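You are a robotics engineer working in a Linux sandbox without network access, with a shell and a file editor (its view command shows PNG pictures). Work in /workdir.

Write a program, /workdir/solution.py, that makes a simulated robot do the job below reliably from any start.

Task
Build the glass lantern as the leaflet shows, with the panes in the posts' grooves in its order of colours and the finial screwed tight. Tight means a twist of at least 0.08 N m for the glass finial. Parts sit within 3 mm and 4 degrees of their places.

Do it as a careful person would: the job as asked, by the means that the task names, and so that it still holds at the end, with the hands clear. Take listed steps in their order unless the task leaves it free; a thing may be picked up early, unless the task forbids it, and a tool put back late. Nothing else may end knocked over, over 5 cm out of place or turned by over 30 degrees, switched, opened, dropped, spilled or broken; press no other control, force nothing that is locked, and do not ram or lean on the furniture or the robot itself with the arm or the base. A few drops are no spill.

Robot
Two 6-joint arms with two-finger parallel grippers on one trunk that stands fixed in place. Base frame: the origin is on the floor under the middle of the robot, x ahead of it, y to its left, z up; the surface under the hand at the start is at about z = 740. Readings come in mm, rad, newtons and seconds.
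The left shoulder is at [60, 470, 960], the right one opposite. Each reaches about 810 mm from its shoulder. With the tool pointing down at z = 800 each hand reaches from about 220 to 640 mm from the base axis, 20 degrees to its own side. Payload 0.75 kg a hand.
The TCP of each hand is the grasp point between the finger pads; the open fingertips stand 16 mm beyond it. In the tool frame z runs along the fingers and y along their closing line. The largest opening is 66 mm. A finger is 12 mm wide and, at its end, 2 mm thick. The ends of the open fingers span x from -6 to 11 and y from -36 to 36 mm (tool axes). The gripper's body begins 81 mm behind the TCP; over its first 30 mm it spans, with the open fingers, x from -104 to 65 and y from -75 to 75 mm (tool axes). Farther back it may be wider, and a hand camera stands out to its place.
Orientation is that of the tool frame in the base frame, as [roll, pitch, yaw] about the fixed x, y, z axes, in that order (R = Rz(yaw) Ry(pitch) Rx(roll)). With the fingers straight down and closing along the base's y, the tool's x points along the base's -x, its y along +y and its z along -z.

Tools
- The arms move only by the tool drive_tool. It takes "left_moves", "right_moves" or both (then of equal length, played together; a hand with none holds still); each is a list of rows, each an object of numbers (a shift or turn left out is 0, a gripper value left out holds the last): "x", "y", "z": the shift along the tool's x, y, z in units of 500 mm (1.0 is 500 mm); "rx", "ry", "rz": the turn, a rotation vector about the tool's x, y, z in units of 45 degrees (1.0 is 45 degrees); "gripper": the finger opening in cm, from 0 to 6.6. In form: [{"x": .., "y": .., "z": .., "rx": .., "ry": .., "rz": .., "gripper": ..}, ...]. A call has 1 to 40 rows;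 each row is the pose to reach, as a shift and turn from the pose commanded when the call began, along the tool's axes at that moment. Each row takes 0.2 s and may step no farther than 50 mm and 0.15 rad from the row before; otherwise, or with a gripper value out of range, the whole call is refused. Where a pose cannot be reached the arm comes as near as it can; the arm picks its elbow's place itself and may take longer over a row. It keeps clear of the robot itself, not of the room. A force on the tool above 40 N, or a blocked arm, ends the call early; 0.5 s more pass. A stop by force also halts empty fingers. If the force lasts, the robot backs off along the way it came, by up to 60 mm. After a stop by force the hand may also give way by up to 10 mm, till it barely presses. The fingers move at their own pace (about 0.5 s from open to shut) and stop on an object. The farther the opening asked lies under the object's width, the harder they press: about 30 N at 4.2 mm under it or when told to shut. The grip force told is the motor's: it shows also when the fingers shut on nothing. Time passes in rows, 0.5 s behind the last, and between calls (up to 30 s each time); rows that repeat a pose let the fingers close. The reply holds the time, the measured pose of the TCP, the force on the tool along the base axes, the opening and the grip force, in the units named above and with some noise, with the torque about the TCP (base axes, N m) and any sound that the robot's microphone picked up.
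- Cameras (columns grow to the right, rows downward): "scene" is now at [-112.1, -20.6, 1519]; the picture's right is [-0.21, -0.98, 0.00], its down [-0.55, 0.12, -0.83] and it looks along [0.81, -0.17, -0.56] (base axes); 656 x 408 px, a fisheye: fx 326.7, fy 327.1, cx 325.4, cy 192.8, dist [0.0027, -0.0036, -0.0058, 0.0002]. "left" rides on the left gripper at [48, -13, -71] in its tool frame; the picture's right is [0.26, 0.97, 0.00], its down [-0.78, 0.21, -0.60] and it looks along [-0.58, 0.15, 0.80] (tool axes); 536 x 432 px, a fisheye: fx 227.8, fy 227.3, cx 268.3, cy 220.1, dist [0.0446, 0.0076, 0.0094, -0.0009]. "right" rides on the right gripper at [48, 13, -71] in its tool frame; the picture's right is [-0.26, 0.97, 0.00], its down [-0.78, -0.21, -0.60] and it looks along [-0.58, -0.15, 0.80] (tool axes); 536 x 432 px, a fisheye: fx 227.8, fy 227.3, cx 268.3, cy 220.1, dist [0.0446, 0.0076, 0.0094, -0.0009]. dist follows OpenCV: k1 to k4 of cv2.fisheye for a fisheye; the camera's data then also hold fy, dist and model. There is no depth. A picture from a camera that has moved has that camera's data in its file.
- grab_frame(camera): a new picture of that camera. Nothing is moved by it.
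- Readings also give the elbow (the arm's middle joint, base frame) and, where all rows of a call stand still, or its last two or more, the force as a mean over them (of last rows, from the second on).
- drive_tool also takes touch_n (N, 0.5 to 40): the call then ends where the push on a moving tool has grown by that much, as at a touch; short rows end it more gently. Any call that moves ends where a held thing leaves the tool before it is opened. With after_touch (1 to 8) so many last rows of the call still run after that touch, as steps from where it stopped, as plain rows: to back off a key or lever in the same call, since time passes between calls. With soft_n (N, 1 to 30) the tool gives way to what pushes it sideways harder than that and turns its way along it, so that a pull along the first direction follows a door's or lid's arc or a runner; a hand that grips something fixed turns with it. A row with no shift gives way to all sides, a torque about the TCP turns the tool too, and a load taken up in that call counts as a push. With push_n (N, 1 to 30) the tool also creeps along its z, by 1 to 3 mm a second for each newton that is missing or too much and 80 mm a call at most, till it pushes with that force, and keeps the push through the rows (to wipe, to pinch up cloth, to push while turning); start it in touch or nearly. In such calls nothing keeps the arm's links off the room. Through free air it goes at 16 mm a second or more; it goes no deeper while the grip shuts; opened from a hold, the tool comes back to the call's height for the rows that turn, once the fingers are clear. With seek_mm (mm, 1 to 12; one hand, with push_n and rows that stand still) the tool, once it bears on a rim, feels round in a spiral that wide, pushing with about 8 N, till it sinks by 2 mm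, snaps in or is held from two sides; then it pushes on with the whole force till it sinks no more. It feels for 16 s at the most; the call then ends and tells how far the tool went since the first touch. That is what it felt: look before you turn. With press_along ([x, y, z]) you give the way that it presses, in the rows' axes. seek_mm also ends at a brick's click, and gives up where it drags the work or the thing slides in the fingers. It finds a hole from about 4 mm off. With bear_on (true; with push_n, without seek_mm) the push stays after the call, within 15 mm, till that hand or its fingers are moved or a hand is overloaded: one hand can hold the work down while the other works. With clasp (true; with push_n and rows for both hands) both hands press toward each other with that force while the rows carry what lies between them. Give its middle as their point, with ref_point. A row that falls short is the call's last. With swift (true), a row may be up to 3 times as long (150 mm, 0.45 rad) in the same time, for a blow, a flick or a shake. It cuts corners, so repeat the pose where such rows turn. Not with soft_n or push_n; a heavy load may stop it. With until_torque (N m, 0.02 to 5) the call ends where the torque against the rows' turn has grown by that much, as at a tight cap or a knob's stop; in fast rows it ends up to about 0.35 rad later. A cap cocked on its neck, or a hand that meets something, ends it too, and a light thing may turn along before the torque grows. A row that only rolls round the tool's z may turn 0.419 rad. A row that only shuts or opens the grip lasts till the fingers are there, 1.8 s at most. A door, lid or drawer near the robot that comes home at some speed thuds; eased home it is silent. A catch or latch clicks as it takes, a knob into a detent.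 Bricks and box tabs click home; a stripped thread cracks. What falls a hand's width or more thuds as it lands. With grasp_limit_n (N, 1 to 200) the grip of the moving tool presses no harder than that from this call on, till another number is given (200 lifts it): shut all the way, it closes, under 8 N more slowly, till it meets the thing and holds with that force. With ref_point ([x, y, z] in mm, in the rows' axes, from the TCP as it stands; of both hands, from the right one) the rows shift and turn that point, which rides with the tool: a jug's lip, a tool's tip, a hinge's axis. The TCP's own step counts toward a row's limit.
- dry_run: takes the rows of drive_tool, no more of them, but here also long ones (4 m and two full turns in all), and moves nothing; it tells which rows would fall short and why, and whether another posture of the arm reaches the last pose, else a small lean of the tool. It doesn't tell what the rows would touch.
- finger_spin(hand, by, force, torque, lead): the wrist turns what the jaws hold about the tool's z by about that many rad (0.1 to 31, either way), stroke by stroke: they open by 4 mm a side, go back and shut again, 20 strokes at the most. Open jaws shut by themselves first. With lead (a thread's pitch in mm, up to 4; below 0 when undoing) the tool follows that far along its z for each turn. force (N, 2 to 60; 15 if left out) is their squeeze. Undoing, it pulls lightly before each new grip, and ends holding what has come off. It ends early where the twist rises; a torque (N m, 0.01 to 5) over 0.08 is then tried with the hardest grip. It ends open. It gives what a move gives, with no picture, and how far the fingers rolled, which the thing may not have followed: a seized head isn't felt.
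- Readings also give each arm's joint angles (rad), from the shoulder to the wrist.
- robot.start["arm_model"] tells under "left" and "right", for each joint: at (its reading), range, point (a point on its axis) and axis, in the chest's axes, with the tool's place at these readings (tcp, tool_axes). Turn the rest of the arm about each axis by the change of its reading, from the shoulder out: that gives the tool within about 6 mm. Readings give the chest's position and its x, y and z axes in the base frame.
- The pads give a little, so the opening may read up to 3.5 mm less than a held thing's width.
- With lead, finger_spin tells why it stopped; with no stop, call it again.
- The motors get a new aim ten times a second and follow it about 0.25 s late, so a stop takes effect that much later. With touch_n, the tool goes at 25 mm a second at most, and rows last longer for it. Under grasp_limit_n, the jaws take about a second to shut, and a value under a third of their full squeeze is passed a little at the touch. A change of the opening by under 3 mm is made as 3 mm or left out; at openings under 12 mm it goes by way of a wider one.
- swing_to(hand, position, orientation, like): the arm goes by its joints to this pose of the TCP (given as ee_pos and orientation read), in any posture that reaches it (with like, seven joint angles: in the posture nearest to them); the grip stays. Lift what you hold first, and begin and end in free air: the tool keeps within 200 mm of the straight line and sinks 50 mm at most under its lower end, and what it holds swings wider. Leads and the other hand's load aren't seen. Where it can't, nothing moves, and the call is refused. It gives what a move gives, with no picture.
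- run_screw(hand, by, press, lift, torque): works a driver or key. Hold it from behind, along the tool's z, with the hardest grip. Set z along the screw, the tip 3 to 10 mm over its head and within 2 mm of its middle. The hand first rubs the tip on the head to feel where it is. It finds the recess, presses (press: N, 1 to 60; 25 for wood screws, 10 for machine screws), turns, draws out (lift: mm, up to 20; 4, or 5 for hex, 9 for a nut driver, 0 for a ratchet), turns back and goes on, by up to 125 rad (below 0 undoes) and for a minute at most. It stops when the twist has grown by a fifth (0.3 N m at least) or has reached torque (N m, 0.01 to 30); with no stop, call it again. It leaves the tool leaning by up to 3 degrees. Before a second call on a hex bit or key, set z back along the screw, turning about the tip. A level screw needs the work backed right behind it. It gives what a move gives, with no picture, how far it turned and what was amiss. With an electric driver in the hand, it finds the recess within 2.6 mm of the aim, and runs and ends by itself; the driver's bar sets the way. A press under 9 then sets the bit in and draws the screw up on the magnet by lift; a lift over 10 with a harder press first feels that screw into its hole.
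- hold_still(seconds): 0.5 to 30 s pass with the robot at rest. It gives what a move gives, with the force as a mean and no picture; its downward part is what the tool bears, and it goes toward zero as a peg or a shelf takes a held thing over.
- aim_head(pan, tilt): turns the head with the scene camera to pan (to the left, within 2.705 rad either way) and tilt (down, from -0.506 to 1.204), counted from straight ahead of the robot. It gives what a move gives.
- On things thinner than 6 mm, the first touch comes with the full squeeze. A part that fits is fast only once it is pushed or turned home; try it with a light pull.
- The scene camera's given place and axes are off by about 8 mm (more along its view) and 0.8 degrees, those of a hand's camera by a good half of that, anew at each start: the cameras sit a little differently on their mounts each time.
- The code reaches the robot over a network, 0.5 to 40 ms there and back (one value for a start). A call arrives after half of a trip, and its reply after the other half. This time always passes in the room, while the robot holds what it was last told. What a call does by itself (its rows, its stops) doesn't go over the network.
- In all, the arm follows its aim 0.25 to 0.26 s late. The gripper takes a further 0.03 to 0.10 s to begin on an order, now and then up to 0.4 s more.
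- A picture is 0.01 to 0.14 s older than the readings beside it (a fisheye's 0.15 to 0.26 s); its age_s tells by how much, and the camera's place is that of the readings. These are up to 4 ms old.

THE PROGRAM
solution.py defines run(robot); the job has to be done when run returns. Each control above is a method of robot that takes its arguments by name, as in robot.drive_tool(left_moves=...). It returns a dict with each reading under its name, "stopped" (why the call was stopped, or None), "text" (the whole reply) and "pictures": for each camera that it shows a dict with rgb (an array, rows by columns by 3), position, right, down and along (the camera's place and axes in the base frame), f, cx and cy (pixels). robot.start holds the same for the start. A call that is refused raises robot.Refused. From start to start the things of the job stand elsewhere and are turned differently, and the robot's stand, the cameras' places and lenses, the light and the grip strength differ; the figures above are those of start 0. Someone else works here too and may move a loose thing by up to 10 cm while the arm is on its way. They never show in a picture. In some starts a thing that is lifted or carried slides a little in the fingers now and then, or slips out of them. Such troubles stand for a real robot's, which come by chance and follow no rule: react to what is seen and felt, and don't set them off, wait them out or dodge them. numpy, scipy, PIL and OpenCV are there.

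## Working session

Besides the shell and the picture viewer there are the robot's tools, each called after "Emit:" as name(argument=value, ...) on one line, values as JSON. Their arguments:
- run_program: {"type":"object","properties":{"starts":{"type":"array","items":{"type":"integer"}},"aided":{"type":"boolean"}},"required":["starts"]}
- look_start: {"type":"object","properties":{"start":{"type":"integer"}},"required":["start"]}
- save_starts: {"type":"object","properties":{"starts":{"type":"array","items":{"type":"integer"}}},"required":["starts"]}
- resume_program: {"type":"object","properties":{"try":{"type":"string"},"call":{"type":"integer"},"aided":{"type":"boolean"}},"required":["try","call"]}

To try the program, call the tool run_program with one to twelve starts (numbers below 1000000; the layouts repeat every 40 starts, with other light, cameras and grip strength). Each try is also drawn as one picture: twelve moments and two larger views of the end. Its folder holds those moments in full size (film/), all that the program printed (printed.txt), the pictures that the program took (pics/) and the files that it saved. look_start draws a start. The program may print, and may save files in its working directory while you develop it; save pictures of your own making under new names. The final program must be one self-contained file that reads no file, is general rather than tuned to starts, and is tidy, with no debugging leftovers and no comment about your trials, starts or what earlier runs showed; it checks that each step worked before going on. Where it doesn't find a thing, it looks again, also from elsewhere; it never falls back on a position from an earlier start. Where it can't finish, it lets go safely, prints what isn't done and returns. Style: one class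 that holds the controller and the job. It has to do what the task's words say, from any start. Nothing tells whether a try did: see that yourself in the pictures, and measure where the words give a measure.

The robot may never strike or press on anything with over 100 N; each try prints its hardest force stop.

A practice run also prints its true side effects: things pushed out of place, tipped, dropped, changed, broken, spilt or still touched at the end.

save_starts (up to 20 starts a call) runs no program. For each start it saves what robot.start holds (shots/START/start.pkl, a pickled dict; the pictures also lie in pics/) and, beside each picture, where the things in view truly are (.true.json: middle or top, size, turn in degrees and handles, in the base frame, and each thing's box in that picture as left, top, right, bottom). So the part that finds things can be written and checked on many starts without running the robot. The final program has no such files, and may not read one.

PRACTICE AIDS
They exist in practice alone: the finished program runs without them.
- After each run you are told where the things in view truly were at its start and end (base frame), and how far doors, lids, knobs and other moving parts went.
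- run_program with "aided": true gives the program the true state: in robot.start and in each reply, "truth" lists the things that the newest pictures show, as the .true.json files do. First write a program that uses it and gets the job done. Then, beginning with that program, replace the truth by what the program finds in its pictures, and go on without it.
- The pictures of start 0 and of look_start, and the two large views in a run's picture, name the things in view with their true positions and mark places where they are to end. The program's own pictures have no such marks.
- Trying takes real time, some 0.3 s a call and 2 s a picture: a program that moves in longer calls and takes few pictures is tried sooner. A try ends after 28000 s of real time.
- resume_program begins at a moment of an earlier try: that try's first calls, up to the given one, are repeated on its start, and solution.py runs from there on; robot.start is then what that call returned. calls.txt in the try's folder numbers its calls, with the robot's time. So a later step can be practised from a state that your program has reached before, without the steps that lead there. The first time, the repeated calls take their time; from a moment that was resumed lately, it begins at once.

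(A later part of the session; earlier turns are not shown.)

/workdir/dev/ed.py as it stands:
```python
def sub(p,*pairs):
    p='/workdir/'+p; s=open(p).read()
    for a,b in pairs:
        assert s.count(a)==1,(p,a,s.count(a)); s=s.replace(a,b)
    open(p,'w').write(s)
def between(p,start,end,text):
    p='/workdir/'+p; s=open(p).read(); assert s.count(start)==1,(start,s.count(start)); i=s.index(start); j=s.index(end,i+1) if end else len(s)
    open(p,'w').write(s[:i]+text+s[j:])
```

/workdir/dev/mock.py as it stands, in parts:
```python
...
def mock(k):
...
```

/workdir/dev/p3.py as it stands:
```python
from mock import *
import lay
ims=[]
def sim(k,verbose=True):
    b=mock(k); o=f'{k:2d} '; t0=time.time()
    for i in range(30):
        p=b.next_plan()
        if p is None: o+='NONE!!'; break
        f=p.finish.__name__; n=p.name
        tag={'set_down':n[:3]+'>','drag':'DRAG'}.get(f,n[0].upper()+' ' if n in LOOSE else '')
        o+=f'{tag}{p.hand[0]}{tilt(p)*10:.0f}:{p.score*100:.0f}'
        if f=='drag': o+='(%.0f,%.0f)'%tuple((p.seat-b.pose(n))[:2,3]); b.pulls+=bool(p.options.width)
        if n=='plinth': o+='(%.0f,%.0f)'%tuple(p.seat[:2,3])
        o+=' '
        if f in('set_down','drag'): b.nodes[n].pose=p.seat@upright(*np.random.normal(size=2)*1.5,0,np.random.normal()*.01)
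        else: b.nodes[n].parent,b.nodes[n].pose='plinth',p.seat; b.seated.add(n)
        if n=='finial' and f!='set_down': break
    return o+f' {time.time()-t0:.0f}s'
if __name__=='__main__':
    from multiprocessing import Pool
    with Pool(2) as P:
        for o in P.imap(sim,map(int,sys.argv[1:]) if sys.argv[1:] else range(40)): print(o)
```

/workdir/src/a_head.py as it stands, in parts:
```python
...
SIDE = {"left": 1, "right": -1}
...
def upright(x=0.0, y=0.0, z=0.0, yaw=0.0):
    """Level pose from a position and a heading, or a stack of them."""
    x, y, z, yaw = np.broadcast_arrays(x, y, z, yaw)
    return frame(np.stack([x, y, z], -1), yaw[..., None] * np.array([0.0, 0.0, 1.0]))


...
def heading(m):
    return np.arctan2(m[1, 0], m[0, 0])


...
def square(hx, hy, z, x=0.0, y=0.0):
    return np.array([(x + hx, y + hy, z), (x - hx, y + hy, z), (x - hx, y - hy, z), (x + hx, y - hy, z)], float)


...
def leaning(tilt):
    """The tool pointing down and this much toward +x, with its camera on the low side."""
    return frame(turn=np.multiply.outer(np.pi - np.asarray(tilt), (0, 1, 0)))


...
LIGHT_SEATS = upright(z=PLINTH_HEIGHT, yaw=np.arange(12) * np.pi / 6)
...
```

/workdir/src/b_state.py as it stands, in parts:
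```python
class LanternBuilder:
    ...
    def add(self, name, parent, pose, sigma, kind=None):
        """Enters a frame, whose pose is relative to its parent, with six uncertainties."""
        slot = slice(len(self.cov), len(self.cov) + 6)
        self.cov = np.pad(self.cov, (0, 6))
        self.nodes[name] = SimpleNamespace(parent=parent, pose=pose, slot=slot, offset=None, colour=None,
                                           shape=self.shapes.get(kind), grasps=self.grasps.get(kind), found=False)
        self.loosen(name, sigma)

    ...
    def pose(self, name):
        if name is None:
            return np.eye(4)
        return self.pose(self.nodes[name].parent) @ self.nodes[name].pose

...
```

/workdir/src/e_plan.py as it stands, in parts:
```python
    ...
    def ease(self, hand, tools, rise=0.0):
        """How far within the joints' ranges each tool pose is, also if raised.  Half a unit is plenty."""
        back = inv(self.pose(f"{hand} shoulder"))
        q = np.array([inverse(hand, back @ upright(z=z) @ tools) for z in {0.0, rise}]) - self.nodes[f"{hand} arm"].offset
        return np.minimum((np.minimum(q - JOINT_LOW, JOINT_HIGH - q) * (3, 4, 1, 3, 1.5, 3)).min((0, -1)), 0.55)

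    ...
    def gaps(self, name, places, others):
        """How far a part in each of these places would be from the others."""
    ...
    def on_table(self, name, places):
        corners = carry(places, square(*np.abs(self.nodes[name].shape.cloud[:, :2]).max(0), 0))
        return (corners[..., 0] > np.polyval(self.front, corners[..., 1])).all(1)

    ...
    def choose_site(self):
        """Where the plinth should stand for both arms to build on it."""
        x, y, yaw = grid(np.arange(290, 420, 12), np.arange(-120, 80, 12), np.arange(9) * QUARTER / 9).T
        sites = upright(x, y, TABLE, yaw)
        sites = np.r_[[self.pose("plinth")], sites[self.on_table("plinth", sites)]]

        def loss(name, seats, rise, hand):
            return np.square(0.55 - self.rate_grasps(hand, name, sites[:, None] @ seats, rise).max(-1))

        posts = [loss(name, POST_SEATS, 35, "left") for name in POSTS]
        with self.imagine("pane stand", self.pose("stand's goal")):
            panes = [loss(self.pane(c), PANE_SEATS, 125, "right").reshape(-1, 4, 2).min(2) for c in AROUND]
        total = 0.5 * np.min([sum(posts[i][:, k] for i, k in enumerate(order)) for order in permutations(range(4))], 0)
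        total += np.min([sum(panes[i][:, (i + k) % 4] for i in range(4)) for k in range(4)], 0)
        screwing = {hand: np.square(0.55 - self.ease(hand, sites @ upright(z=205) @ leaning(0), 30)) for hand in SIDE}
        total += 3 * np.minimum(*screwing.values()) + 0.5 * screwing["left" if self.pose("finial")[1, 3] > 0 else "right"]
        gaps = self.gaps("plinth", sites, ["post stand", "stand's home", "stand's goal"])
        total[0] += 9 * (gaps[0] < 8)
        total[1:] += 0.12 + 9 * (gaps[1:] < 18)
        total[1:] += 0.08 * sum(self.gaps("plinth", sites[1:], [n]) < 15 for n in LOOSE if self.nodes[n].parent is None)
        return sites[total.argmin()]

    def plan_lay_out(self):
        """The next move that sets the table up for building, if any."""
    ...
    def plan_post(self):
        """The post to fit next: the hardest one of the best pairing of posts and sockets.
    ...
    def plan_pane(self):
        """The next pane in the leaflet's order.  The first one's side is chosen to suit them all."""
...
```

```bash
cd /workdir; cat src/g_handle.py
```

```text
    # ------------------------------------------------------------------ handling

    def is_parked(self, hand):
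        return np.linalg.norm((self.tool(hand) - self.parking(hand))[:3, 3]) < 80

    def call_in(self, hand):
        """Makes way for a hand."""
        for other in SIDE:
            if other != hand and not self.is_parked(other):
                self.park(other)

    def take_hold(self, plan):
        """Brings the fingers to a part as planned, by sight, and closes them on it."""
        hand, name, options = plan.hand, plan.name, plan.options

        def goal(height):
            return upright(z=height) @ self.pose(name) @ plan.grasp

        self.call_in(hand)
        self.travel(hand, goal(35) @ upright(z=-50), options.opening)
        view = self.find(hand, name)
        if name in POSTS and self.read_grooves([view], name):
            raise Setback(f"the grooves of {name} face another way")
        self.slide(hand, goal(32), 10)
        self.find(hand, name)
        self.slide(hand, goal(0), 10)
        for _ in range(3):
            self.find(hand, name)
            if np.abs((self.tool(hand) - goal(0))[:3, 3]).max() < 1.5:
                break
            self.slide(hand, goal(0))
        self.note("pick", name, untwist(inv(goal(0)) @ self.tool(hand)))
        if options.width:
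            self.clasp(hand, name, options.width)

    def clasp(self, hand, name, width):
        self.grip(hand, 0)
        self.note("width", self.opening[hand], self.reading[f"{hand}_grip_force"])
        if not width - 4 < self.opening[hand] < width + 2:
            raise Setback(f"the fingers did not close on the {name}")

    def lift(self, plan):
        """Lifts the part between the fingers clear, unless it is in the air already."""
        hand, name = plan.hand, plan.name
        if not self.held:
            plan.origin = self.nodes[name].parent, self.nodes[name].pose
            self.held = plan
            self.seated.discard(name)
            self.attach(name, f"{hand} tool")
            self.loosen(name, (1, 1, 0.5, 0.015, 0.015, 0.02))
            self.slide(hand, upright(z=125 if name in PANES and plan.origin[0] == "plinth" else 35) @ self.tool(hand), 5)
            self.check_hold(hand, name, 1.5)

    def note(self, *a):
        pass

    def check_hold(self, hand, name, play):
        """Measures a part in the hand, where it may have slid by about so much."""
        self.loosen(name, np.multiply(play, (1, 1, 1, 0.012, 0.012, 0.012)))
        self.find(hand, name)

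    def steer(self, hand, name, poses, step=1.5, forces=None, **options):
        """Moves the held part through these poses, pushing at its foot with a force at each."""
        tools = [pose @ self.between(name, f"{hand} tool") for pose in poses]
        if forces is not None:
            tools = [self.pushing(hand, tool, pose[:3, 3], force) for tool, pose, force in zip(tools, poses, forces)]
        tools.insert(0, self.tool(hand))
        self.drive(hand, [q for a, b in zip(tools, tools[1:]) for q in self.line(hand, a, b, step)], **options)

    def bring(self, hand, name, pose):
        self.travel(hand, pose @ self.between(name, f"{hand} tool"))
        self.check_hold(hand, name, 0.7)

    def release(self, plan, parent):
        """Lets go of a part that stands on the table or the parent, and draws the hand away."""
        self.attach(plan.name, parent)
        self.held = None
        self.grip(plan.hand, plan.options.opening)
        self.loosen(plan.name, (1, 1, 1.5, 0.02, 0.02, 0.02))
        self.slide(plan.hand, upright(z=35) @ self.tool(plan.hand), 6)

    def ground(self, name):
        """Takes in that a part rests on the table."""
        x, y, yaw = *self.pose(name)[:2, 3], heading(self.pose(name))
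        self.observe(None, name, upright(x, y, TABLE, yaw), (1e3, 1e3, 0.2, 0.001, 0.001, 1e3))

    def set_down(self, plan):
        """Carries a part to another place on the table."""
        hand, name = plan.hand, plan.name
        self.lift(plan)
        self.bring(hand, name, upright(z=25) @ plan.seat)
        self.steer(hand, name, [upright(z=4) @ plan.seat], 10)
        self.steer(hand, name, [upright(z=-3) @ plan.seat], free=False)
        self.release(plan, None)
        self.ground(name)
        self.find(hand, name)

    def drag(self, plan):
        """Slides the pane stand over the table: pulled by a pane, or pushed with the fingertips."""
        hand, name = plan.hand, plan.name
        if not self.pulls:
            self.nodes["stand's home"].pose = self.pose(name)
        self.pulls += bool(plan.options.width)
        self.attach(name, f"{hand} tool")
        try:
            self.steer(hand, name, [plan.seat], 4, free=False, touch_n=25)
        finally:
            self.attach(name, None)
            self.loosen(name, (5, 5, 5, 0.03, 0.03, 0.08))
            self.ground(name)
        self.grip(hand, plan.options.opening)
        self.slide(hand, upright(z=15) @ self.tool(hand) @ upright(z=-50), 8)
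        self.find(hand, name)

    def watch(self, hand, name, play):
        """Measures a held part against the lantern, which may have been nudged."""
        self.loosen("plinth", np.multiply(play, (1, 1, 0, 0, 0, 0.01)))
        self.loosen(name, np.multiply(play, (1, 1, 1, 0.012, 0.012, 0.012)))
        if name == "roof":
            self.look("left" if hand == "right" else "right", name, *POSTS)
        self.find(hand, name)

    def miss(self, name, seat):
        """How far a part is from its seat in the plinth's frame: shift and turn."""
        return untwist(inv(seat) @ self.between("plinth", name))

    def dock(self, hand, name, seat, fit, corner):
        """Sets the held part in a close fit.  Tells whether it went in.

        It is tipped so that one corner dips first, and that corner is stroked against the wall
        of the fit, a little lower each time, until the rest drops in too."""
        way, down = np.array([np.cos(corner), np.sin(corner), 0]), np.array([0, 0, -1.0])

        def at(aside, dip, share=1.0):
            turn = share * fit.tilt * np.cross((0, 0, 1), way)
            return self.pose("plinth") @ seat @ frame(aside * way + (0, 0, fit.depth + share * fit.tilt * fit.radius - dip), turn)

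        for dip in (-9, -3):
            self.steer(hand, name, [at(fit.off, dip)], 8)
            self.watch(hand, name, 0.1)
        self.note("dock", name, untwist(inv(at(fit.off, -3)) @ self.pose(name)))
        push = fit.push * (self.pose("plinth") @ seat)[:3, :3] @ way
        strokes = [stroke for dip in (1.0, 2.2, 3.4, 4.6) for stroke in ((at(fit.off, dip), 0 * push), (at(fit.on, dip), push))]
        poses, forces = zip(*strokes, (at(fit.on / 2, 6), push + down))
        self.steer(hand, name, poses, 2.0, forces, free=False)
        self.note("swept", self.miss(name, seat))
        self.watch(hand, name, 1.0)
        miss = self.miss(name, seat)
        self.note("seen", miss)
        if miss[2] > fit.depth - fit.caught or np.hypot(*miss[:2]) > 5:
            return False
        self.steer(hand, name, [at(0, min(fit.depth, 6), 0), at(0, fit.depth, 0)], 2.0, [0.5 * down, 2.5 * down], free=False)
        self.note("home", self.miss(name, seat))
        return self.miss(name, seat)[2] < 3

    def thread(self, hand, name, seat, side):
        """Feeds the held pane into the grooves of two posts and down.  Tells whether it went in.

        The posts rock in their sockets.  One lower corner goes down between them and finds the first
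        groove by a sideways wiggle; that post is pushed out till the other corner can follow."""
        top, half = POST_LENGTH - TENON, PANE_WIDTH / 2
        posts = [n for n in POSTS if abs((inv(seat) @ self.nodes[n].pose)[1, 3]) < SOCKET]

        def go(*stops, step=1.5, **options):
            """Moves the leading corner through stops (out, aside, dip, lean); tells if both posts stand upright."""
            self.steer(hand, name, [self.pose("plinth") @ seat @ frame((side * out, aside, top - dip), (0, side * lean, 0))
                                    @ upright(-side * half) for out, aside, dip, lean in stops], step, **options)
            self.loosen(name, (0.5, 0.3, 0.5, 0.003, 0.01, 0.003))
            for post in posts:
                self.loosen(post, (0.2, 0.2, 0, 0.015, 0.015, 0.015))
            view = self.look(hand, name, *posts)
            tops = np.array([(inv(seat) @ self.nodes[n].pose @ upright(z=POST_LENGTH))[0, 3] for n in posts])
            self.note("go", stops[-1], self.miss(name, seat), tops, [view.seen[n] for n in (name, *posts)])
            return not any((np.abs(tops - self.miss(name, seat)[0]) > SOCKET + 3.5) & (np.abs(tops) > SOCKET + 2.5))

        go((28, 0, -8, 0.2), step=8)
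        go((28, 0, 8, 0.2), step=4)
        go((35, 0, 8, 0.2), (36, 3, 8, 0.2), (37, -3, 8, 0.2), (37, 3, 8, 0.2), (38, 0, 8, 0.2), (44, 0, 8, 0.17))
        go((45, 0, 9, 0), (half, 0, 11, 0))
        for reach in (3, 4, 5):
            if go((half, reach, 13, 0), (half, -reach, 15, 0), (half, reach, 17, 0), (half, 0, 20, 0)):
                break
        for dip in (65, 108):
            if not go((half, 0, dip, 0), step=4, touch_n=12):
                return False
        self.steer(hand, name, [self.pose("plinth") @ seat], 1.5, [(0, 0, -2.0)], free=False)
        self.note("home", self.miss(name, seat))
        return self.miss(name, seat)[2] < 3

    def settle(self, plan):
        """Lets go of a part in its seat and checks it there."""
        self.release(plan, "plinth")
        self.find(plan.hand, plan.name)
        miss = self.miss(plan.name, plan.seat)
        self.note("seated", plan.name, miss)
        if miss[2] > 3 or np.hypot(*miss[:2]) > 4:
            raise Setback(f"the {plan.name} is not in its seat")
        self.seated.add(plan.name)
        self.reset(plan.name, "plinth", plan.seat, (0.7, 0.7, 0.3, 0.015, 0.015, 0.02))

    def insert(self, plan):
        """Sets the tea light, a post or the roof in its seat."""
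        hand, name, seat = plan.hand, plan.name, plan.seat
        fit = FITS["post" if name in POSTS else name]
        self.lift(plan)
        self.bring(hand, name, self.pose("plinth") @ seat @ upright(z=fit.depth + 25))
        corners = np.arange(0.5, 4) * QUARTER
        turns = fit.tilt * np.c_[-np.sin(corners), np.cos(corners), 0 * corners]
        ease = self.ease(hand, self.pose("plinth") @ seat @ frame((0, 0, fit.depth), turns) @ plan.grasp)
        for corner in np.tile(corners[np.argsort(-ease)[:2]], 3):
            if self.dock(hand, name, seat, fit, corner):
                return self.settle(plan)
            self.slide(hand, upright(z=12) @ self.tool(hand), 4)
            self.check_hold(hand, name, 0.7)
        raise Setback(f"the {name} does not go in")

    def glaze(self, plan):
        """Sets a pane between two posts."""
        hand, name, seat = plan.hand, plan.name, plan.seat
        above, sides = seat @ upright(z=POST_LENGTH - TENON + 25), np.array([1, -1])
        self.lift(plan)
        self.bring(hand, name, self.pose("plinth") @ above)
        ease = self.ease(hand, self.pose("plinth") @ seat @ frame((0, 0, 125), np.outer(sides, (0, 0.2, 0))) @ plan.grasp)
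        for side in np.tile(sides[np.argsort(-ease)], 2):
            self.note("side", side)
            self.straighten_posts()
            if self.thread(hand, name, seat, side):
                self.straighten_posts()
                return self.settle(plan)
            self.steer(hand, name, [self.pose("plinth") @ above], 6)
        raise Setback(f"the {self.nodes[name].colour} pane does not go in")

    def straighten_posts(self):
        """Takes in that the posts right themselves when let be."""
        for name in POSTS:
            self.reset(name, "plinth", POST_SEATS[self.socket(name)], (0.5, 0.5, 0.2, 0.008, 0.008, 0.02))

    def finial_offset(self, hand):
        """Measures how far the finial is from its home on the roof."""
        self.loosen("roof", (0.5, 0.5, 0.3, 0.003, 0.003, 0.01))
        self.loosen("finial", (0.3, 0.3, 0.7, 0.005, 0.005, 0))
        self.find(hand, "roof", "finial")
        offset = self.between("roof", "finial")[:3, 3] - (0, 0, FINIAL_HOME)
        self.note("finial", offset, self.between("plinth", "roof")[:3, 3])
        return offset

    def screw(self, hand, step):
        """Bears lightly on the finial and turns it by one stroke.  Tells if the twist stopped that."""
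        tool = self.tool(hand)
        self.slide(hand, self.pushing(hand, tool, tool[:3, 3], (0, 0, -3.0)), free=False)
        return self.roll(hand, STROKE, step, until_torque=TWIST)

    def start_thread(self, plan):
        """Sets the finial on the stud and turns it, and lets go only when it has taken."""
        hand, name = plan.hand, plan.name

        def lower(height, step, **options):
            self.steer(hand, name, [self.pose("roof") @ upright(z=FINIAL_HOME + height, yaw=heading(self.between("roof", name)))],
                       step, **options)
            return self.finial_offset(hand)

        self.lift(plan)
        self.bring(hand, name, self.pose("plinth") @ plan.seat @ upright(z=35))
        self.roll(hand, -STROKE, 0.4)
        for _ in range(4):
            for height in (28, THREAD + 10, THREAD + 4):
                lower(height, 4)
            if np.hypot(*lower(THREAD - 1, 1, free=False)[:2]) < 2.5:
                self.screw(hand, 0.16)
                offset = self.finial_offset(hand)
                if np.hypot(*offset[:2]) < 2 and offset[2] < THREAD + 0.5:
                    self.attach(name, "roof")
                    self.held = None
                    return self.tighten(plan)
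                self.roll(hand, -STROKE, 0.16)
        raise Setback("the finial does not take the thread")

    def tighten(self, plan):
        """Screws the finial on until the twist stops two strokes running, the second a slow one."""
        hand, name, stops = plan.hand, plan.name, 0
        for _ in range(14):
            self.grip(hand, plan.options.opening)
            self.roll(hand, -STROKE, 0.4)
            for _ in range(2):
                self.finial_offset(hand)
                yaw = heading(self.tool(hand) @ inv(plan.options.poses[0]))
                goal = upright(*self.pose(name)[:3, 3], yaw) @ plan.options.poses[0]
                if np.abs((self.tool(hand) - goal)[:3, 3]).max() < 1.5:
                    break
                self.slide(hand, goal)
            self.clasp(hand, name, plan.options.width)
            stops = stops + 1 if self.screw(hand, 0.04 if stops else 0.16) else 0
            self.loosen("plinth", (0.3, 0.3, 0, 0, 0, 0.04 if stops else 0.003))
            if stops == 2:
                self.release(plan, "roof")
                if self.finial_offset(hand)[2] > 2.5:
                    raise Setback("the finial is stuck above its seat")
                return self.seated.add(name)
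        raise Setback("the finial does not get tight")
```

```bash
cd /workdir/dev; cat mock.py lay.py; time python p3.py
```

```text
import sys,glob,json,pickle,time
src=''.join(open(f).read() for f in sorted(glob.glob('/workdir/src/[a-z]_*.py'))); exec(compile(src,'src','exec'))
np.set_printoptions(precision=2,suppress=True,linewidth=200)
L=json.load(open('/workdir/dev/layouts.json'))
ST=pickle.load(open('/workdir/shots/0/start.pkl','rb'))
def mock(k):
    b=LanternBuilder(SimpleNamespace(start=ST)); b.enter_parts(); T=[]; b.front=(0,245.)
    for t in L[str(k)]:
        if not any(u['name']==t['name'] and np.linalg.norm(np.subtract(u['centre'],t['centre']))<8 for u in T): T.append(t)
    P=lambda t: upright(*t['centre'][:2],t['foot_top_z'][0],np.radians(t['yaw'])); f=lambda s:[t for t in T if s in t['name']]
    for n,s in (('plinth','plinth'),('roof','roof'),('tea light','light'),('finial','finial')): b.nodes[n].pose=P(f(s)[0]) if f(s) else upright(620,-100,740)
    ps=sorted(f('corner post'),key=lambda t:t['centre'][1]); c=np.array([t['centre'] for t in ps]); d=c[-1]-c[0]
    b.nodes['post stand'].pose=upright(*c.mean(0)[:2],740,np.arctan2(d[1],d[0]))
    for n,t in zip(POSTS,ps): b.nodes[n].pose=inv(b.pose('post stand'))@P(t)
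    ps=f('lantern pane'); b.nodes['pane stand'].pose=upright(*np.mean([t['centre'] for t in ps],0)[:2],740,np.radians(ps[0]['yaw']))
    for n,t in zip(PANES,ps): b.nodes[n].pose=inv(b.pose('pane stand'))@P(t); b.nodes[n].colour=t['name'].split()[0]
    for n in b.nodes.values(): n.found=n.shape is not None
    for n in PLACES: b.nodes[n].found=False
    return b
def tilt(p): return np.arccos(np.clip(-p.grasp[2,2],-1,1))
import json,numpy as np,cv2,sys
L=json.load(open('/workdir/dev/layouts.json'))
S=0.27
def px(x,y): return (int((520-y)*S),int((800-x)*S))
C={'plinth':(30,60,110),'roof':(60,60,60),'stand':(120,190,230),'post':(0,120,200),'teal':(160,160,0),'yellow':(0,220,220),'red':(0,0,230),'blue':(230,60,0),'light':(200,0,200),'finial':(0,170,0),'leaflet':(200,200,200)}
def draw(k,extra=None):
    im=np.full((int(620*S),int(1040*S),3),255,np.uint8)
    for s in (1,-1):
        for r in (560,680): cv2.circle(im,px(60,470*s),int(r*S),(215,215,215),1)
    for t in sorted(L[str(k)],key=lambda t:-t['size'][0]*t['size'][1]):
        n=t['name']; key=n.split()[0] if n.endswith(' pane') else n.split()[-1]
        a=np.radians(t['yaw']); R=np.array([[np.cos(a),-np.sin(a)],[np.sin(a),np.cos(a)]])
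        P=np.array([[1,1],[1,-1],[-1,-1],[-1,1]])*t['size'][:2]/2@R.T+t['centre'][:2]
        P=np.array([px(*p) for p in P]); cv2.fillConvexPoly(im,P,C[key]); cv2.polylines(im,[P],True,C[key],2 if 'pane' in n and key!='stand' else 1)
    if extra is not None:
        x,y,a=extra; R=np.array([[np.cos(a),-np.sin(a)],[np.sin(a),np.cos(a)]])
        P=np.array([px(*p) for p in np.array([[1,1],[1,-1],[-1,-1],[-1,1]])*64@R.T+(x,y)]); cv2.polylines(im,[P],True,(0,0,255),1)
    cv2.putText(im,str(k),(3,14),0,.5,(0,0,0)); cv2.rectangle(im,(0,0),im.shape[1::-1],(0,0,0)); return im
def sheet(ims): cv2.imwrite('/workdir/tmp/m.png',np.vstack([np.hstack(ims[i:i+5]) for i in range(0,40,5)]))
if __name__=='__main__': sheet([draw(k) for k in range(40)])
 0 fin>l0:55 pli>l5:48(326,24) T r2:55 l3:54 l2:55 l2:55 l2:55 r6:29 r6:43 r3:54 r3:54 R l2:55 F l0:46  6s
 1 pli>l2:55(338,48) fin>l5:39 T l2:55 l2:55 l2:55 l2:55 l2:55 r3:50 r5:50 l5:47 l5:34 R l2:55 F l0:55  5s
 2 tea>r2:55 pli>l2:55(314,-36) DRAGr5:51(-108,-89) T r2:54 l6:45 l3:54 l2:55 l2:55 r2:54 r2:55 r3:54 r6:43 fin>r7:3 DRAGr5:54(108,88) R l3:53 F r0:54  8s
 3 fin>l6:33 T r2:55 l5:51 l3:54 l3:54 l2:55 r3:54 r6:42 r6:17 r3:54 R l2:55 F l0:41  4s
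 4 fin>r0:55 pli>l6:39(326,-24) T r2:55 l5:51 l3:54 l2:55 l2:55 r2:55 r2:55 r5:50 r3:51 R l3:53 F r0:48  6s
 5 pli>l3:53(326,-36) T r2:55 l5:47 l5:50 l2:55 l2:55 r3:54 r2:55 r3:54 r6:43 fin>r6:29 R l3:53 F r0:54  6s
 6 roo>l2:55 fin>l2:51 pli>l5:48(326,24) T r5:41 l3:54 l2:55 l2:55 l2:55 r3:54 r3:54 r6:24 r6:43 R l2:55 F l0:48  7s
 7 pli>l3:53(314,-72) T l5:48 l7:37 l6:45 l3:54 l2:55 r2:55 r2:55 r2:55 r3:51 R l5:48 F r0:55  4s
 8 pli>l2:55(314,-24) T l2:55 l5:51 l3:54 l2:55 l2:55 r2:52 r2:55 r2:55 r5:46 fin>r6:31 R l3:53 F r0:52  5s
 9 fin>r3:50 pli>l3:53(326,-60) DRAGr5:51(-31,-15) T r3:30 l6:44 l5:50 l3:54 l2:55 r2:55 r2:55 r2:55 r3:54 DRAGr3:36(32,17) R l5:48 F r0:54  7s
10 tea>r2:55 fin>r0:55 pli>r5:48(314,-60) T r2:54 l6:43 l5:51 l3:54 l2:55 r2:55 r2:55 r3:54 r2:55 R l5:48 F r0:55  7s
11 tea>l2:55 pli>l3:53(326,-36) DRAGr5:51(-61,-34) T l2:55 l5:45 l5:47 l2:55 l2:55 r3:54 r2:47 r2:55 r5:40 DRAGr3:29(61,34) R l7:25 F r0:55  7s
12 pli>l3:53(326,12) T r0:54 l5:51 l3:54 l2:55 l2:55 r2:55 r6:35 r5:47 r2:55 fin>r6:1 R l2:55 F l0:32  4s
13 pli>l2:55(314,-24) T r2:55 l3:28 l6:44 l5:51 l2:55 r3:54 r2:55 r2:55 r6:41 R l3:53 F r0:54  4s
14 fin>r0:55 pli>l2:55(314,-36) tea>r7:11 T l2:55 l6:45 l3:54 l2:55 l2:55 r2:54 r2:55 r3:54 r6:40 R l3:53 F r0:54  7s
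15 pli>l2:55(326,24) fin>l5:43 T l3:53 l3:54 l2:55 l2:55 l2:55 r3:54 r3:54 r6:26 r6:43 R l2:55 F l0:46  5s
16 pli>l2:55(326,24) DRAGr5:51(-35,-5) T r7:23 l3:53 l3:54 l3:54 l3:54 r3:54 r3:54 r6:27 r6:43 fin>l8:-32 DRAGr3:51(36,6) R l2:55 F l0:45  7s
17 fin>r0:55 pli>l2:55(314,-36) T l6:40 l6:45 l3:54 l2:55 l2:55 r3:54 r2:55 r3:52 r6:43 R l3:53 F r0:53  5s
18 fin>r0:55 pli>l3:53(314,-36) DRAGr5:51(-97,-40) T r0:54 l6:45 l3:54 l2:55 l2:55 r3:54 r2:55 r2:55 r5:48 DRAGr3:50(97,39) roo>l8:6 R l3:53 F r0:53  7s
19 fin>r0:55 pli>l3:53(326,-60) T l3:53 l9:24 l8:37 l6:44 l6:45 r2:55 r2:55 r2:55 r5:50 R l5:48 F r0:54  5s
20 tea>l2:55 pli>r2:55(314,-36) T l2:55 l6:45 l3:54 l2:55 l2:55 r2:55 r2:54 r3:54 r6:32 fin>r6:31 R l3:53 F r0:55  7s
21 tea>r2:55 pli>l3:53(338,-48) T r2:55 l6:44 l5:48 l3:54 l2:55 r2:55 r2:55 r3:54 r6:42 R l3:49 F r0:55  5s
22 pli>l2:55(326,-12) fin>r3:50 T r3:53 l5:51 l3:54 l2:55 l2:55 r5:47 r5:50 r2:55 r2:55 R l3:53 F r0:39  5s
23 pli>r2:55(314,-24) tea>r8:15 T r2:55 l6:42 l5:51 l3:54 l3:54 r3:54 r2:55 r2:55 r6:43 R l3:53 F r0:51  5s
24 tea>r2:55 fin>r2:54 pli>l3:52(314,-48) T r2:55 l6:45 l5:51 l3:54 l2:55 r2:55 r2:55 r2:55 r3:52 R l3:52 F r0:55  7s
25 tea>l2:55 pli>r3:53(314,-12) T l2:55 l5:51 l5:51 l2:55 l2:55 r6:39 r3:54 r2:55 r2:55 fin>l8:13 R l2:55 F r0:30  6s
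26 tea>r2:55 DRAGr5:51(-32,-15) T r2:55 l8:22 l5:50 l5:51 NONE!! 5s
27 fin>r0:55 pli>l2:55(314,-36) T l2:55 l6:45 l3:54 l2:55 l2:55 r2:55 r2:55 r5:50 r6:43 R l3:51 F r0:54  5s
28 pli>l6:40(326,24) T r2:55 l3:54 l2:55 l2:55 l2:55 r5:43 r3:54 r5:44 r6:23 R l2:55 F l0:47  4s
29 tea>r2:55 pli>l2:55(326,24) DRAGr5:51(-55,-43) fin>l5:43 T r2:55 l5:49 l3:54 l2:55 l2:55 r6:43 r3:54 r3:54 r6:23 DRAGr5:54(57,42) R l2:55 F l0:47  8s
30 pli>l2:55(338,-36) T l5:48 l6:45 l5:51 l3:54 l2:55 r2:55 r2:47 r3:54 r5:40 R l3:53 F r0:51  4s
31 pli>l3:51(326,-60) T l3:51 l6:45 l5:51 l2:55 l8:18 r2:55 r2:55 r2:55 r3:54 R l5:48 F r0:33  4s
32 fin>r0:55 pli>l3:53(326,-48) T r2:55 l8:37 l6:44 l5:51 l3:54 r2:55 r2:55 r2:55 r5:45 R l3:49 F r0:53  5s
33 pli>l3:53(326,-48) DRAGr5:51(-30,-19) T r2:55 l8:37 l6:45 l5:51 l3:53 r2:55 r2:55 r2:55 r6:43 fin>r5:38 DRAGr3:54(29,18) R l3:52 F r0:53  5s
34 fin>r0:55 pli>l2:55(326,-12) T l6:37 l5:51 l5:51 l2:55 l2:55 r2:55 r5:46 r5:50 r2:55 R l3:53 F r0:39  5s
35 fin>r3:50 pli>l2:55(314,-36) DRAGr5:51(-56,-43) T r2:55 l6:45 l3:54 l2:55 l2:55 r3:54 r2:55 r2:55 r6:41 R l3:53 F r0:54  6s
36 fin>r0:55 pli>l2:55(326,12) T l3:53 l3:54 l2:55 l2:55 l2:55 r6:36 r5:47 r2:55 r3:54 fin>r6:1 R l2:55 F l0:31  6s
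37 tea>l2:55 pli>r7:28(326,-12) T l2:55 l5:51 l3:54 l2:55 l2:55 r2:55 r2:55 r5:46 r5:50 R l2:53 F r0:28  5s
38 pli>l2:55(326,24) T r5:48 l3:54 l2:55 l2:55 l2:55 r3:54 r3:54 r6:26 r6:43 R l2:55 F l0:47  4s
39 tea>r2:55 pli>r2:55(326,-36) DRAGr5:51(-62,-32) T r2:55 l6:19 l5:46 l3:54 l9:5 l2:55 r6:39 r2:55 r2:55 r2:55 fin>r8:-24 DRAGr8:37(64,33) R l3:53 F r0:54  8s
real	1m56.462s
user	3m25.399s
sys	0m17.504s
```

```bash
cd /workdir/dev; python lay.py; ls ../start0/pics
```

```text
000_left.json
000_left.png
000_right.json
000_right.png
000_scene.json
000_scene.png
```

View /workdir/tmp/m.png

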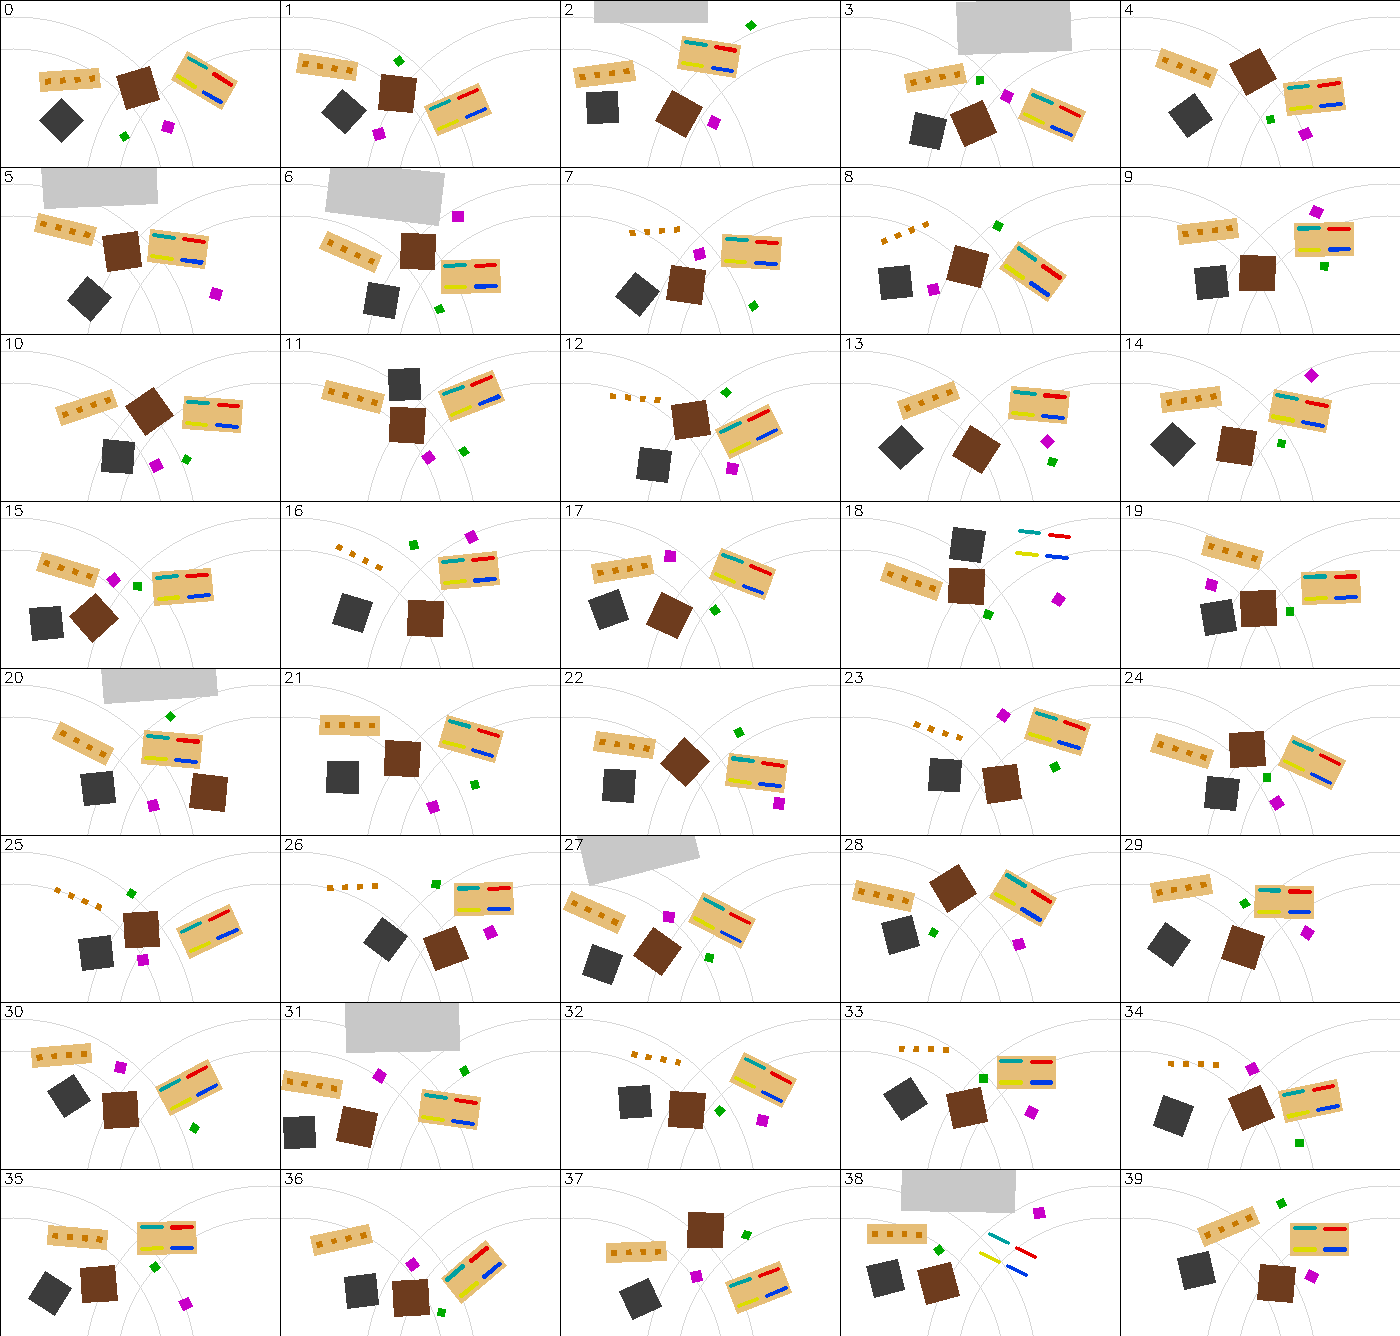

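```bash
cd /workdir/dev; cat > p5.py <<'E'
from mock import *
def seq(b,site):
    keep={n:(v.parent,v.pose) for n,v in b.nodes.items()}; b.seated={'tea light'}
    b.nodes['plinth'].pose=site; b.nodes['tea light'].parent,b.nodes['tea light'].pose='plinth',LIGHT_SEATS[0]
    b.nodes['pane stand'].pose=b.pose("stand's goal")
    for n in ('finial','roof'):
        if b.gaps('plinth',site[None],[n])[0]<15: b.nodes[n].pose=upright(700,0,740)
    o=[]
    for i in range(8):
        p=b.plan_post() if i<4 else b.plan_pane()
        if p is None: o.append(-99); break
        o.append(round(p.score*100)); b.nodes[p.name].parent,b.nodes[p.name].pose='plinth',p.seat; b.seated.add(p.name)
    for n,(a,c) in keep.items(): b.nodes[n].parent,b.nodes[n].pose=a,c
    b.seated=set()
    return o
if __name__=='__main__':
  for k in map(int,sys.argv[1:]):
    b=mock(k); b.plan_lay_out(); s=b.pose('site'); print(k,'site',s[:2,3],np.degrees(heading(s)),'plinth',b.pose('plinth')[:2,3],b.gaps('plinth',s[None],["stand's goal"]),seq(b,s))
    for x in (314,338):
      for y in (-48,-24,0):
        for yaw in (0,30,60):
            s=upright(x,y,740,np.radians(yaw)); print('  ',x,y,yaw,b.on_table('plinth',s[None]),b.gaps('plinth',s[None],["stand's goal"]).round(),seq(b,s))
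E
python p5.py 26 39
```

```text
26 site [379. -94.] -69.0 plinth [379. -94.] [14.12] [22, 50, 51, -99]
   314 -48 0 [ True] [92.] [31, 45, 54, 55, 55, 55, 55, 45]
   314 -48 30 [False] [96.] [31, 43, 50, 54, 55, 55, 55, 45]
   314 -48 60 [False] [118.] [31, 45, 50, 54, 55, 55, 55, 24]
   314 -24 0 [ True] [92.] [42, 45, 54, 55, 54, 55, 55, 44]
   314 -24 30 [False] [117.] [31, 37, 54, 55, 55, 55, 54, 45]
   314 -24 60 [False] [130.] [33, 51, 51, 55, 55, 55, 55, -99]
   314 0 0 [ True] [92.] [45, 51, 54, 55, 51, 55, 55, 29]
   314 0 30 [False] [138.] [30, 37, 54, 55, 55, 55, 51, 35]
   314 0 60 [False] [142.] [45, 51, 54, 55, 54, 55, 54, -99]
   338 -48 0 [ True] [68.] [31, 41, 54, 55, 54, 55, 55, 45]
   338 -48 30 [ True] [84.] [31, 45, 50, 54, 55, 55, 54, 45]
   338 -48 60 [ True] [97.] [31, 45, 50, 54, 55, 55, 55, 11]
   338 -24 0 [ True] [68.] [38, 45, 54, 55, 54, 55, 55, 42]
   338 -24 30 [ True] [105.] [31, 40, 54, 55, 55, 55, 54, 36]
   338 -24 60 [ True] [109.] [31, 45, 50, 54, 55, 55, 55, -99]
   338 0 0 [ True] [79.] [45, 51, 54, 55, 50, 55, 55, 23]
   338 0 30 [ True] [126.] [31, 37, 54, 55, 55, 55, 50, 21]
   338 0 60 [ True] [121.] [36, 51, 51, 55, 54, 52, 54, -99]
39 site [326. -36.] 80.0 plinth [376. -60.] [46.28] [21, 48, 54, 5, 55, 55, 38, 55]
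   314 -48 0 [ True] [41.] [20, 54, 5, 55, 55, 53, 55, 55]
   314 -48 30 [False] [72.] [26, 48, 54, -99]
   314 -48 60 [False] [75.] [48, 54, 5, 55, 55, 55, 24, 55]
   314 -24 0 [ True] [56.] [22, 42, 54, 5, 55, 44, 54, 55]
   314 -24 30 [False] [93.] [26, 48, 54, -99]
   314 -24 60 [False] [87.] [48, 54, 5, 55, 55, 55, -99]
   314 0 0 [ True] [80.] [48, 54, 5, 55, 55, 29, 51, 55]
   314 0 30 [False] [113.] [26, 48, 54, -99]
   314 0 60 [False] [99.] [48, 54, 5, 55, 55, 54, -99]
   338 -48 0 [ True] [32.] [15, 54, 5, 55, 55, 50, 54, 55]
   338 -48 30 [ True] [60.] [26, 48, 54, -99]
   338 -48 60 [ True] [54.] [48, 54, 5, 0, 55, 55, 11, 55]
   338 -24 0 [ True] [56.] [13, 38, 54, 5, 55, 42, 54, 55]
   338 -24 30 [ True] [81.] [26, 48, 54, -99]
   338 -24 60 [ True] [66.] [48, 54, 5, 55, 55, 55, -99]
   338 0 0 [ True] [80.] [48, 54, 5, 55, 55, 23, 50, 55]
   338 0 30 [ True] [101.] [26, 48, 54, -99]
   338 0 60 [ True] [78.] [48, 54, 5, 55, 53, 54, -99]
```

```bash
cd /workdir/dev; python - <<'E'
from ed import *
sub('/workdir/src/e_plan.py',
('''        screwing = {hand: np.square(0.55 - self.ease(hand, sites @ upright(z=205) @ leaning(0), 30)) for hand in SIDE}
        total += 3 * np.minimum(*screwing.values()) + 0.5 * screwing["left" if self.pose("finial")[1, 3] > 0 else "right"]
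        gaps = self.gaps("plinth", sites, ["post stand", "stand's home", "stand's goal"])
        total[0] += 9 * (gaps[0] < 8)
        total[1:] += 0.12 + 9 * (gaps[1:] < 18)
''','''        total += 3 * np.min([np.square(0.55 - self.ease(hand, sites @ upright(z=205) @ leaning(0), 30)) for hand in SIDE], 0)
        gaps = self.gaps("plinth", sites, ["post stand", "stand's home", "stand's goal"])
        total += 0.002 * np.maximum(50 - gaps, 0)
        total[0] += 9 * (gaps[0] < 8)
        total[1:] += 0.06 + 9 * (gaps[1:] < 18)
'''))
E
python p3.py
```

```text
 0 fin>l0:55 pli>l5:48(326,24) T r2:55 l3:54 l2:55 l2:55 l2:55 r3:54 r3:54 r6:22 r6:43 R l2:55 F l0:48  5s
 1 pli>l2:55(338,48) fin>l5:39 T l2:55 l2:55 l2:55 l2:55 l2:55 r3:51 r5:50 l5:45 l5:34 R l2:55 F l0:55  5s
 2 tea>r2:55 pli>l2:55(314,-36) DRAGr5:51(-108,-89) T r2:55 l6:45 l3:54 l2:55 l2:55 r2:54 r2:55 r3:54 r6:43 fin>r7:3 DRAGr5:54(110,89) R l3:53 F r0:53  7s
 3 fin>l6:33 T r2:55 l5:51 l3:54 l3:54 l2:55 r3:54 r6:42 r6:17 r3:54 R l2:55 F l0:41  4s
 4 fin>r0:55 pli>l6:39(326,-24) T r2:55 l5:51 l3:54 l2:55 l2:55 r2:55 r2:55 r5:50 r3:51 R l3:53 F r0:46  5s
 5 pli>l3:53(326,-36) T r2:55 l5:49 l5:50 l2:55 l2:55 r3:54 r2:55 r3:54 r6:43 fin>r6:29 R l3:53 F r0:53  5s
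 6 roo>l2:55 fin>l2:51 pli>l5:48(326,24) T r5:41 l3:54 l2:55 l2:55 l2:55 r3:54 r3:54 r6:24 r6:43 R l2:55 F l0:50  7s
 7 pli>l3:53(314,-72) T l5:48 l7:37 l6:45 l3:54 l2:55 r2:55 r2:55 r2:55 r3:51 R l5:48 F r0:55  4s
 8 pli>l2:55(314,-24) T l2:55 l5:51 l3:54 l2:55 l2:55 r2:52 r2:55 r2:55 r5:44 fin>r6:31 R l3:53 F r0:52  4s
 9 fin>r3:50 pli>l3:53(326,-60) DRAGr5:51(-31,-15) T r3:30 l6:44 l5:50 l3:54 l2:55 r2:55 r2:55 r2:55 r3:54 DRAGr3:37(32,15) R l5:48 F r0:53  7s
10 tea>r2:55 fin>r0:55 pli>r5:48(314,-60) T r2:55 l7:41 l5:51 l3:54 l2:55 r2:55 r2:55 r3:54 r2:55 R l5:48 F r0:55  7s
11 tea>l2:55 pli>l3:53(326,-36) DRAGr5:51(-61,-34) T l2:55 l5:45 l5:46 l2:55 l2:55 r3:54 r2:51 r2:55 r5:43 DRAGr3:29(64,34) R l7:25 F r0:55  7s
12 pli>l3:53(326,12) T r2:55 l5:51 l3:54 l2:55 l2:55 r2:55 r6:36 r5:47 r2:55 fin>r6:1 R l2:55 F l0:30  4s
13 pli>l2:55(314,-24) T r2:55 l3:30 l6:44 l5:51 l2:55 r3:54 r2:55 r2:55 r6:41 R l3:53 F r0:51  4s
14 fin>r0:55 pli>l2:55(314,-36) tea>r7:11 T l2:55 l6:45 l3:54 l2:55 l2:55 r2:55 r2:55 r3:54 r6:40 R l3:53 F r0:54  7s
15 pli>l2:55(326,24) fin>l5:43 T l3:53 l3:54 l2:55 l2:55 l2:55 r3:54 r3:54 r6:26 r6:43 R l2:55 F l0:47  5s
16 pli>l2:55(326,24) DRAGr5:51(-35,-5) T r7:23 l3:54 l3:54 l3:54 l3:54 r6:43 r3:54 r3:54 r6:25 fin>l8:-32 DRAGr3:53(34,2) R l2:55 F l0:47  6s
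17 fin>r0:55 pli>l2:55(314,-36) T l6:40 l6:45 l3:54 l2:55 l2:55 r2:55 r2:55 r3:52 r6:43 R l3:53 F r0:53  5s
18 fin>r0:55 pli>l3:53(314,-36) DRAGr5:51(-97,-40) T r0:54 l6:45 l3:54 l2:55 l2:55 r2:54 r2:55 r2:55 r5:48 DRAGr3:49(97,38) roo>l8:6 R l3:53 F r0:55  7s
19 fin>r0:55 pli>l3:53(326,-60) T l3:53 l9:24 l8:35 l6:44 l6:45 r2:55 r2:55 r2:55 r5:50 R l5:48 F r0:54  5s
20 tea>l2:55 pli>r2:55(314,-36) T l2:55 l6:45 l3:54 l2:55 l2:55 r3:54 r2:54 r3:54 r6:32 fin>r6:31 R l3:53 F r0:55  7s
21 tea>r2:55 pli>l3:53(338,-48) T r2:55 l6:44 l5:46 l3:54 l2:55 r2:55 r2:55 r3:54 r6:42 R l5:48 F r0:55  5s
22 pli>l2:55(326,-12) fin>r3:50 T r3:53 l5:51 l3:54 l2:55 l2:55 r5:46 r5:50 r2:55 r2:55 R l2:53 F r0:37  5s
23 pli>r2:55(314,-24) tea>r8:15 T r2:55 l6:45 l5:50 l3:54 l3:54 r3:54 r2:55 r2:55 r6:43 R l3:53 F r0:51  6s
24 tea>r2:55 fin>r2:54 pli>l3:52(314,-48) T r2:55 l6:45 l5:51 l3:54 l2:55 r2:55 r2:55 r2:55 r3:54 R l3:53 F r0:55  7s
25 tea>l2:55 pli>r3:53(314,-12) T l2:55 l5:50 l5:51 l2:55 l2:55 r6:39 r3:54 r2:55 r2:55 fin>l8:13 R l2:55 F r0:32  6s
26 tea>r2:55 DRAGr5:51(-32,-15) T r2:55 l8:22 l5:50 l5:51 NONE!! 6s
27 fin>r0:55 pli>l2:55(314,-36) T l2:55 l6:45 l3:54 l2:55 l2:55 r2:55 r2:55 r5:50 r6:43 R l3:51 F r0:54  5s
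28 pli>l6:40(326,24) T r2:55 l3:54 l2:55 l2:55 l2:55 r5:42 r3:54 r5:44 r6:24 R l2:55 F l0:46  4s
29 tea>r2:55 pli>l2:55(326,24) DRAGr5:51(-55,-43) fin>l5:43 T r2:55 l5:49 l3:54 l2:55 l2:55 r6:43 r3:54 r3:54 r6:25 DRAGr5:54(54,42) R l2:55 F l0:49  8s
30 pli>l2:55(338,-36) T l5:48 l6:45 l5:51 l3:54 l2:55 r2:55 r2:47 r3:54 r5:40 R l3:53 F r0:51  4s
31 pli>l3:51(326,-60) T l3:52 l6:45 l5:51 l2:55 NONE!! 4s
32 fin>r0:55 pli>l3:53(326,-48) T r2:55 l7:38 l6:43 l5:51 l3:54 r2:55 r2:55 r2:55 r5:47 R l3:51 F r0:54  5s
33 pli>l3:53(326,-48) DRAGr5:51(-30,-19) T r2:55 l8:37 l6:42 l5:51 l3:53 r2:55 r2:55 r2:55 r6:43 fin>r5:38 DRAGr3:54(32,19) R l3:51 F r0:54  6s
34 fin>r0:55 pli>l2:55(326,-12) T l6:37 l5:51 l5:51 l2:55 l2:55 r2:55 r5:45 r5:50 r2:55 R l3:53 F r0:37  5s
35 fin>r3:50 pli>l2:55(314,-36) DRAGr5:51(-56,-43) T r2:55 l6:45 l3:54 l2:55 l2:55 r2:55 r2:55 r2:55 r6:43 R l3:53 F r0:54  7s
36 fin>r0:55 pli>l2:55(326,12) T l3:53 l3:54 l2:55 l2:55 l2:55 r6:38 r5:47 r2:55 r2:55 fin>r6:1 R l2:55 F l0:33  6s
37 tea>l2:55 pli>r7:28(326,-12) T l2:55 l5:51 l3:54 l2:55 l2:55 r2:55 r2:55 r5:46 r3:51 R l3:53 F r0:28  5s
38 pli>l2:55(326,24) T r5:48 l3:54 l2:55 l2:55 l2:55 r3:54 r3:54 r6:26 r6:43 R l2:55 F l0:46  4s
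39 tea>r2:55 pli>r2:55(326,-36) DRAGr5:51(-62,-32) T r2:55 l6:23 l5:48 l3:54 l9:5 l2:55 r6:37 r2:55 r2:55 r2:55 fin>r8:-24 DRAGr8:37(61,31) R l3:53 F r0:54  8sTraceback (most recent call last):
  File "<stdin>", line 2, in <module>
  File "/workdir/dev/ed.py", line 2, in sub
    p='/workdir/'+p; s=open(p).read()
                       ~~~~^^^
FileNotFoundError: [Errno 2] No such file or directory: '/workdir//workdir/src/e_plan.py'
```

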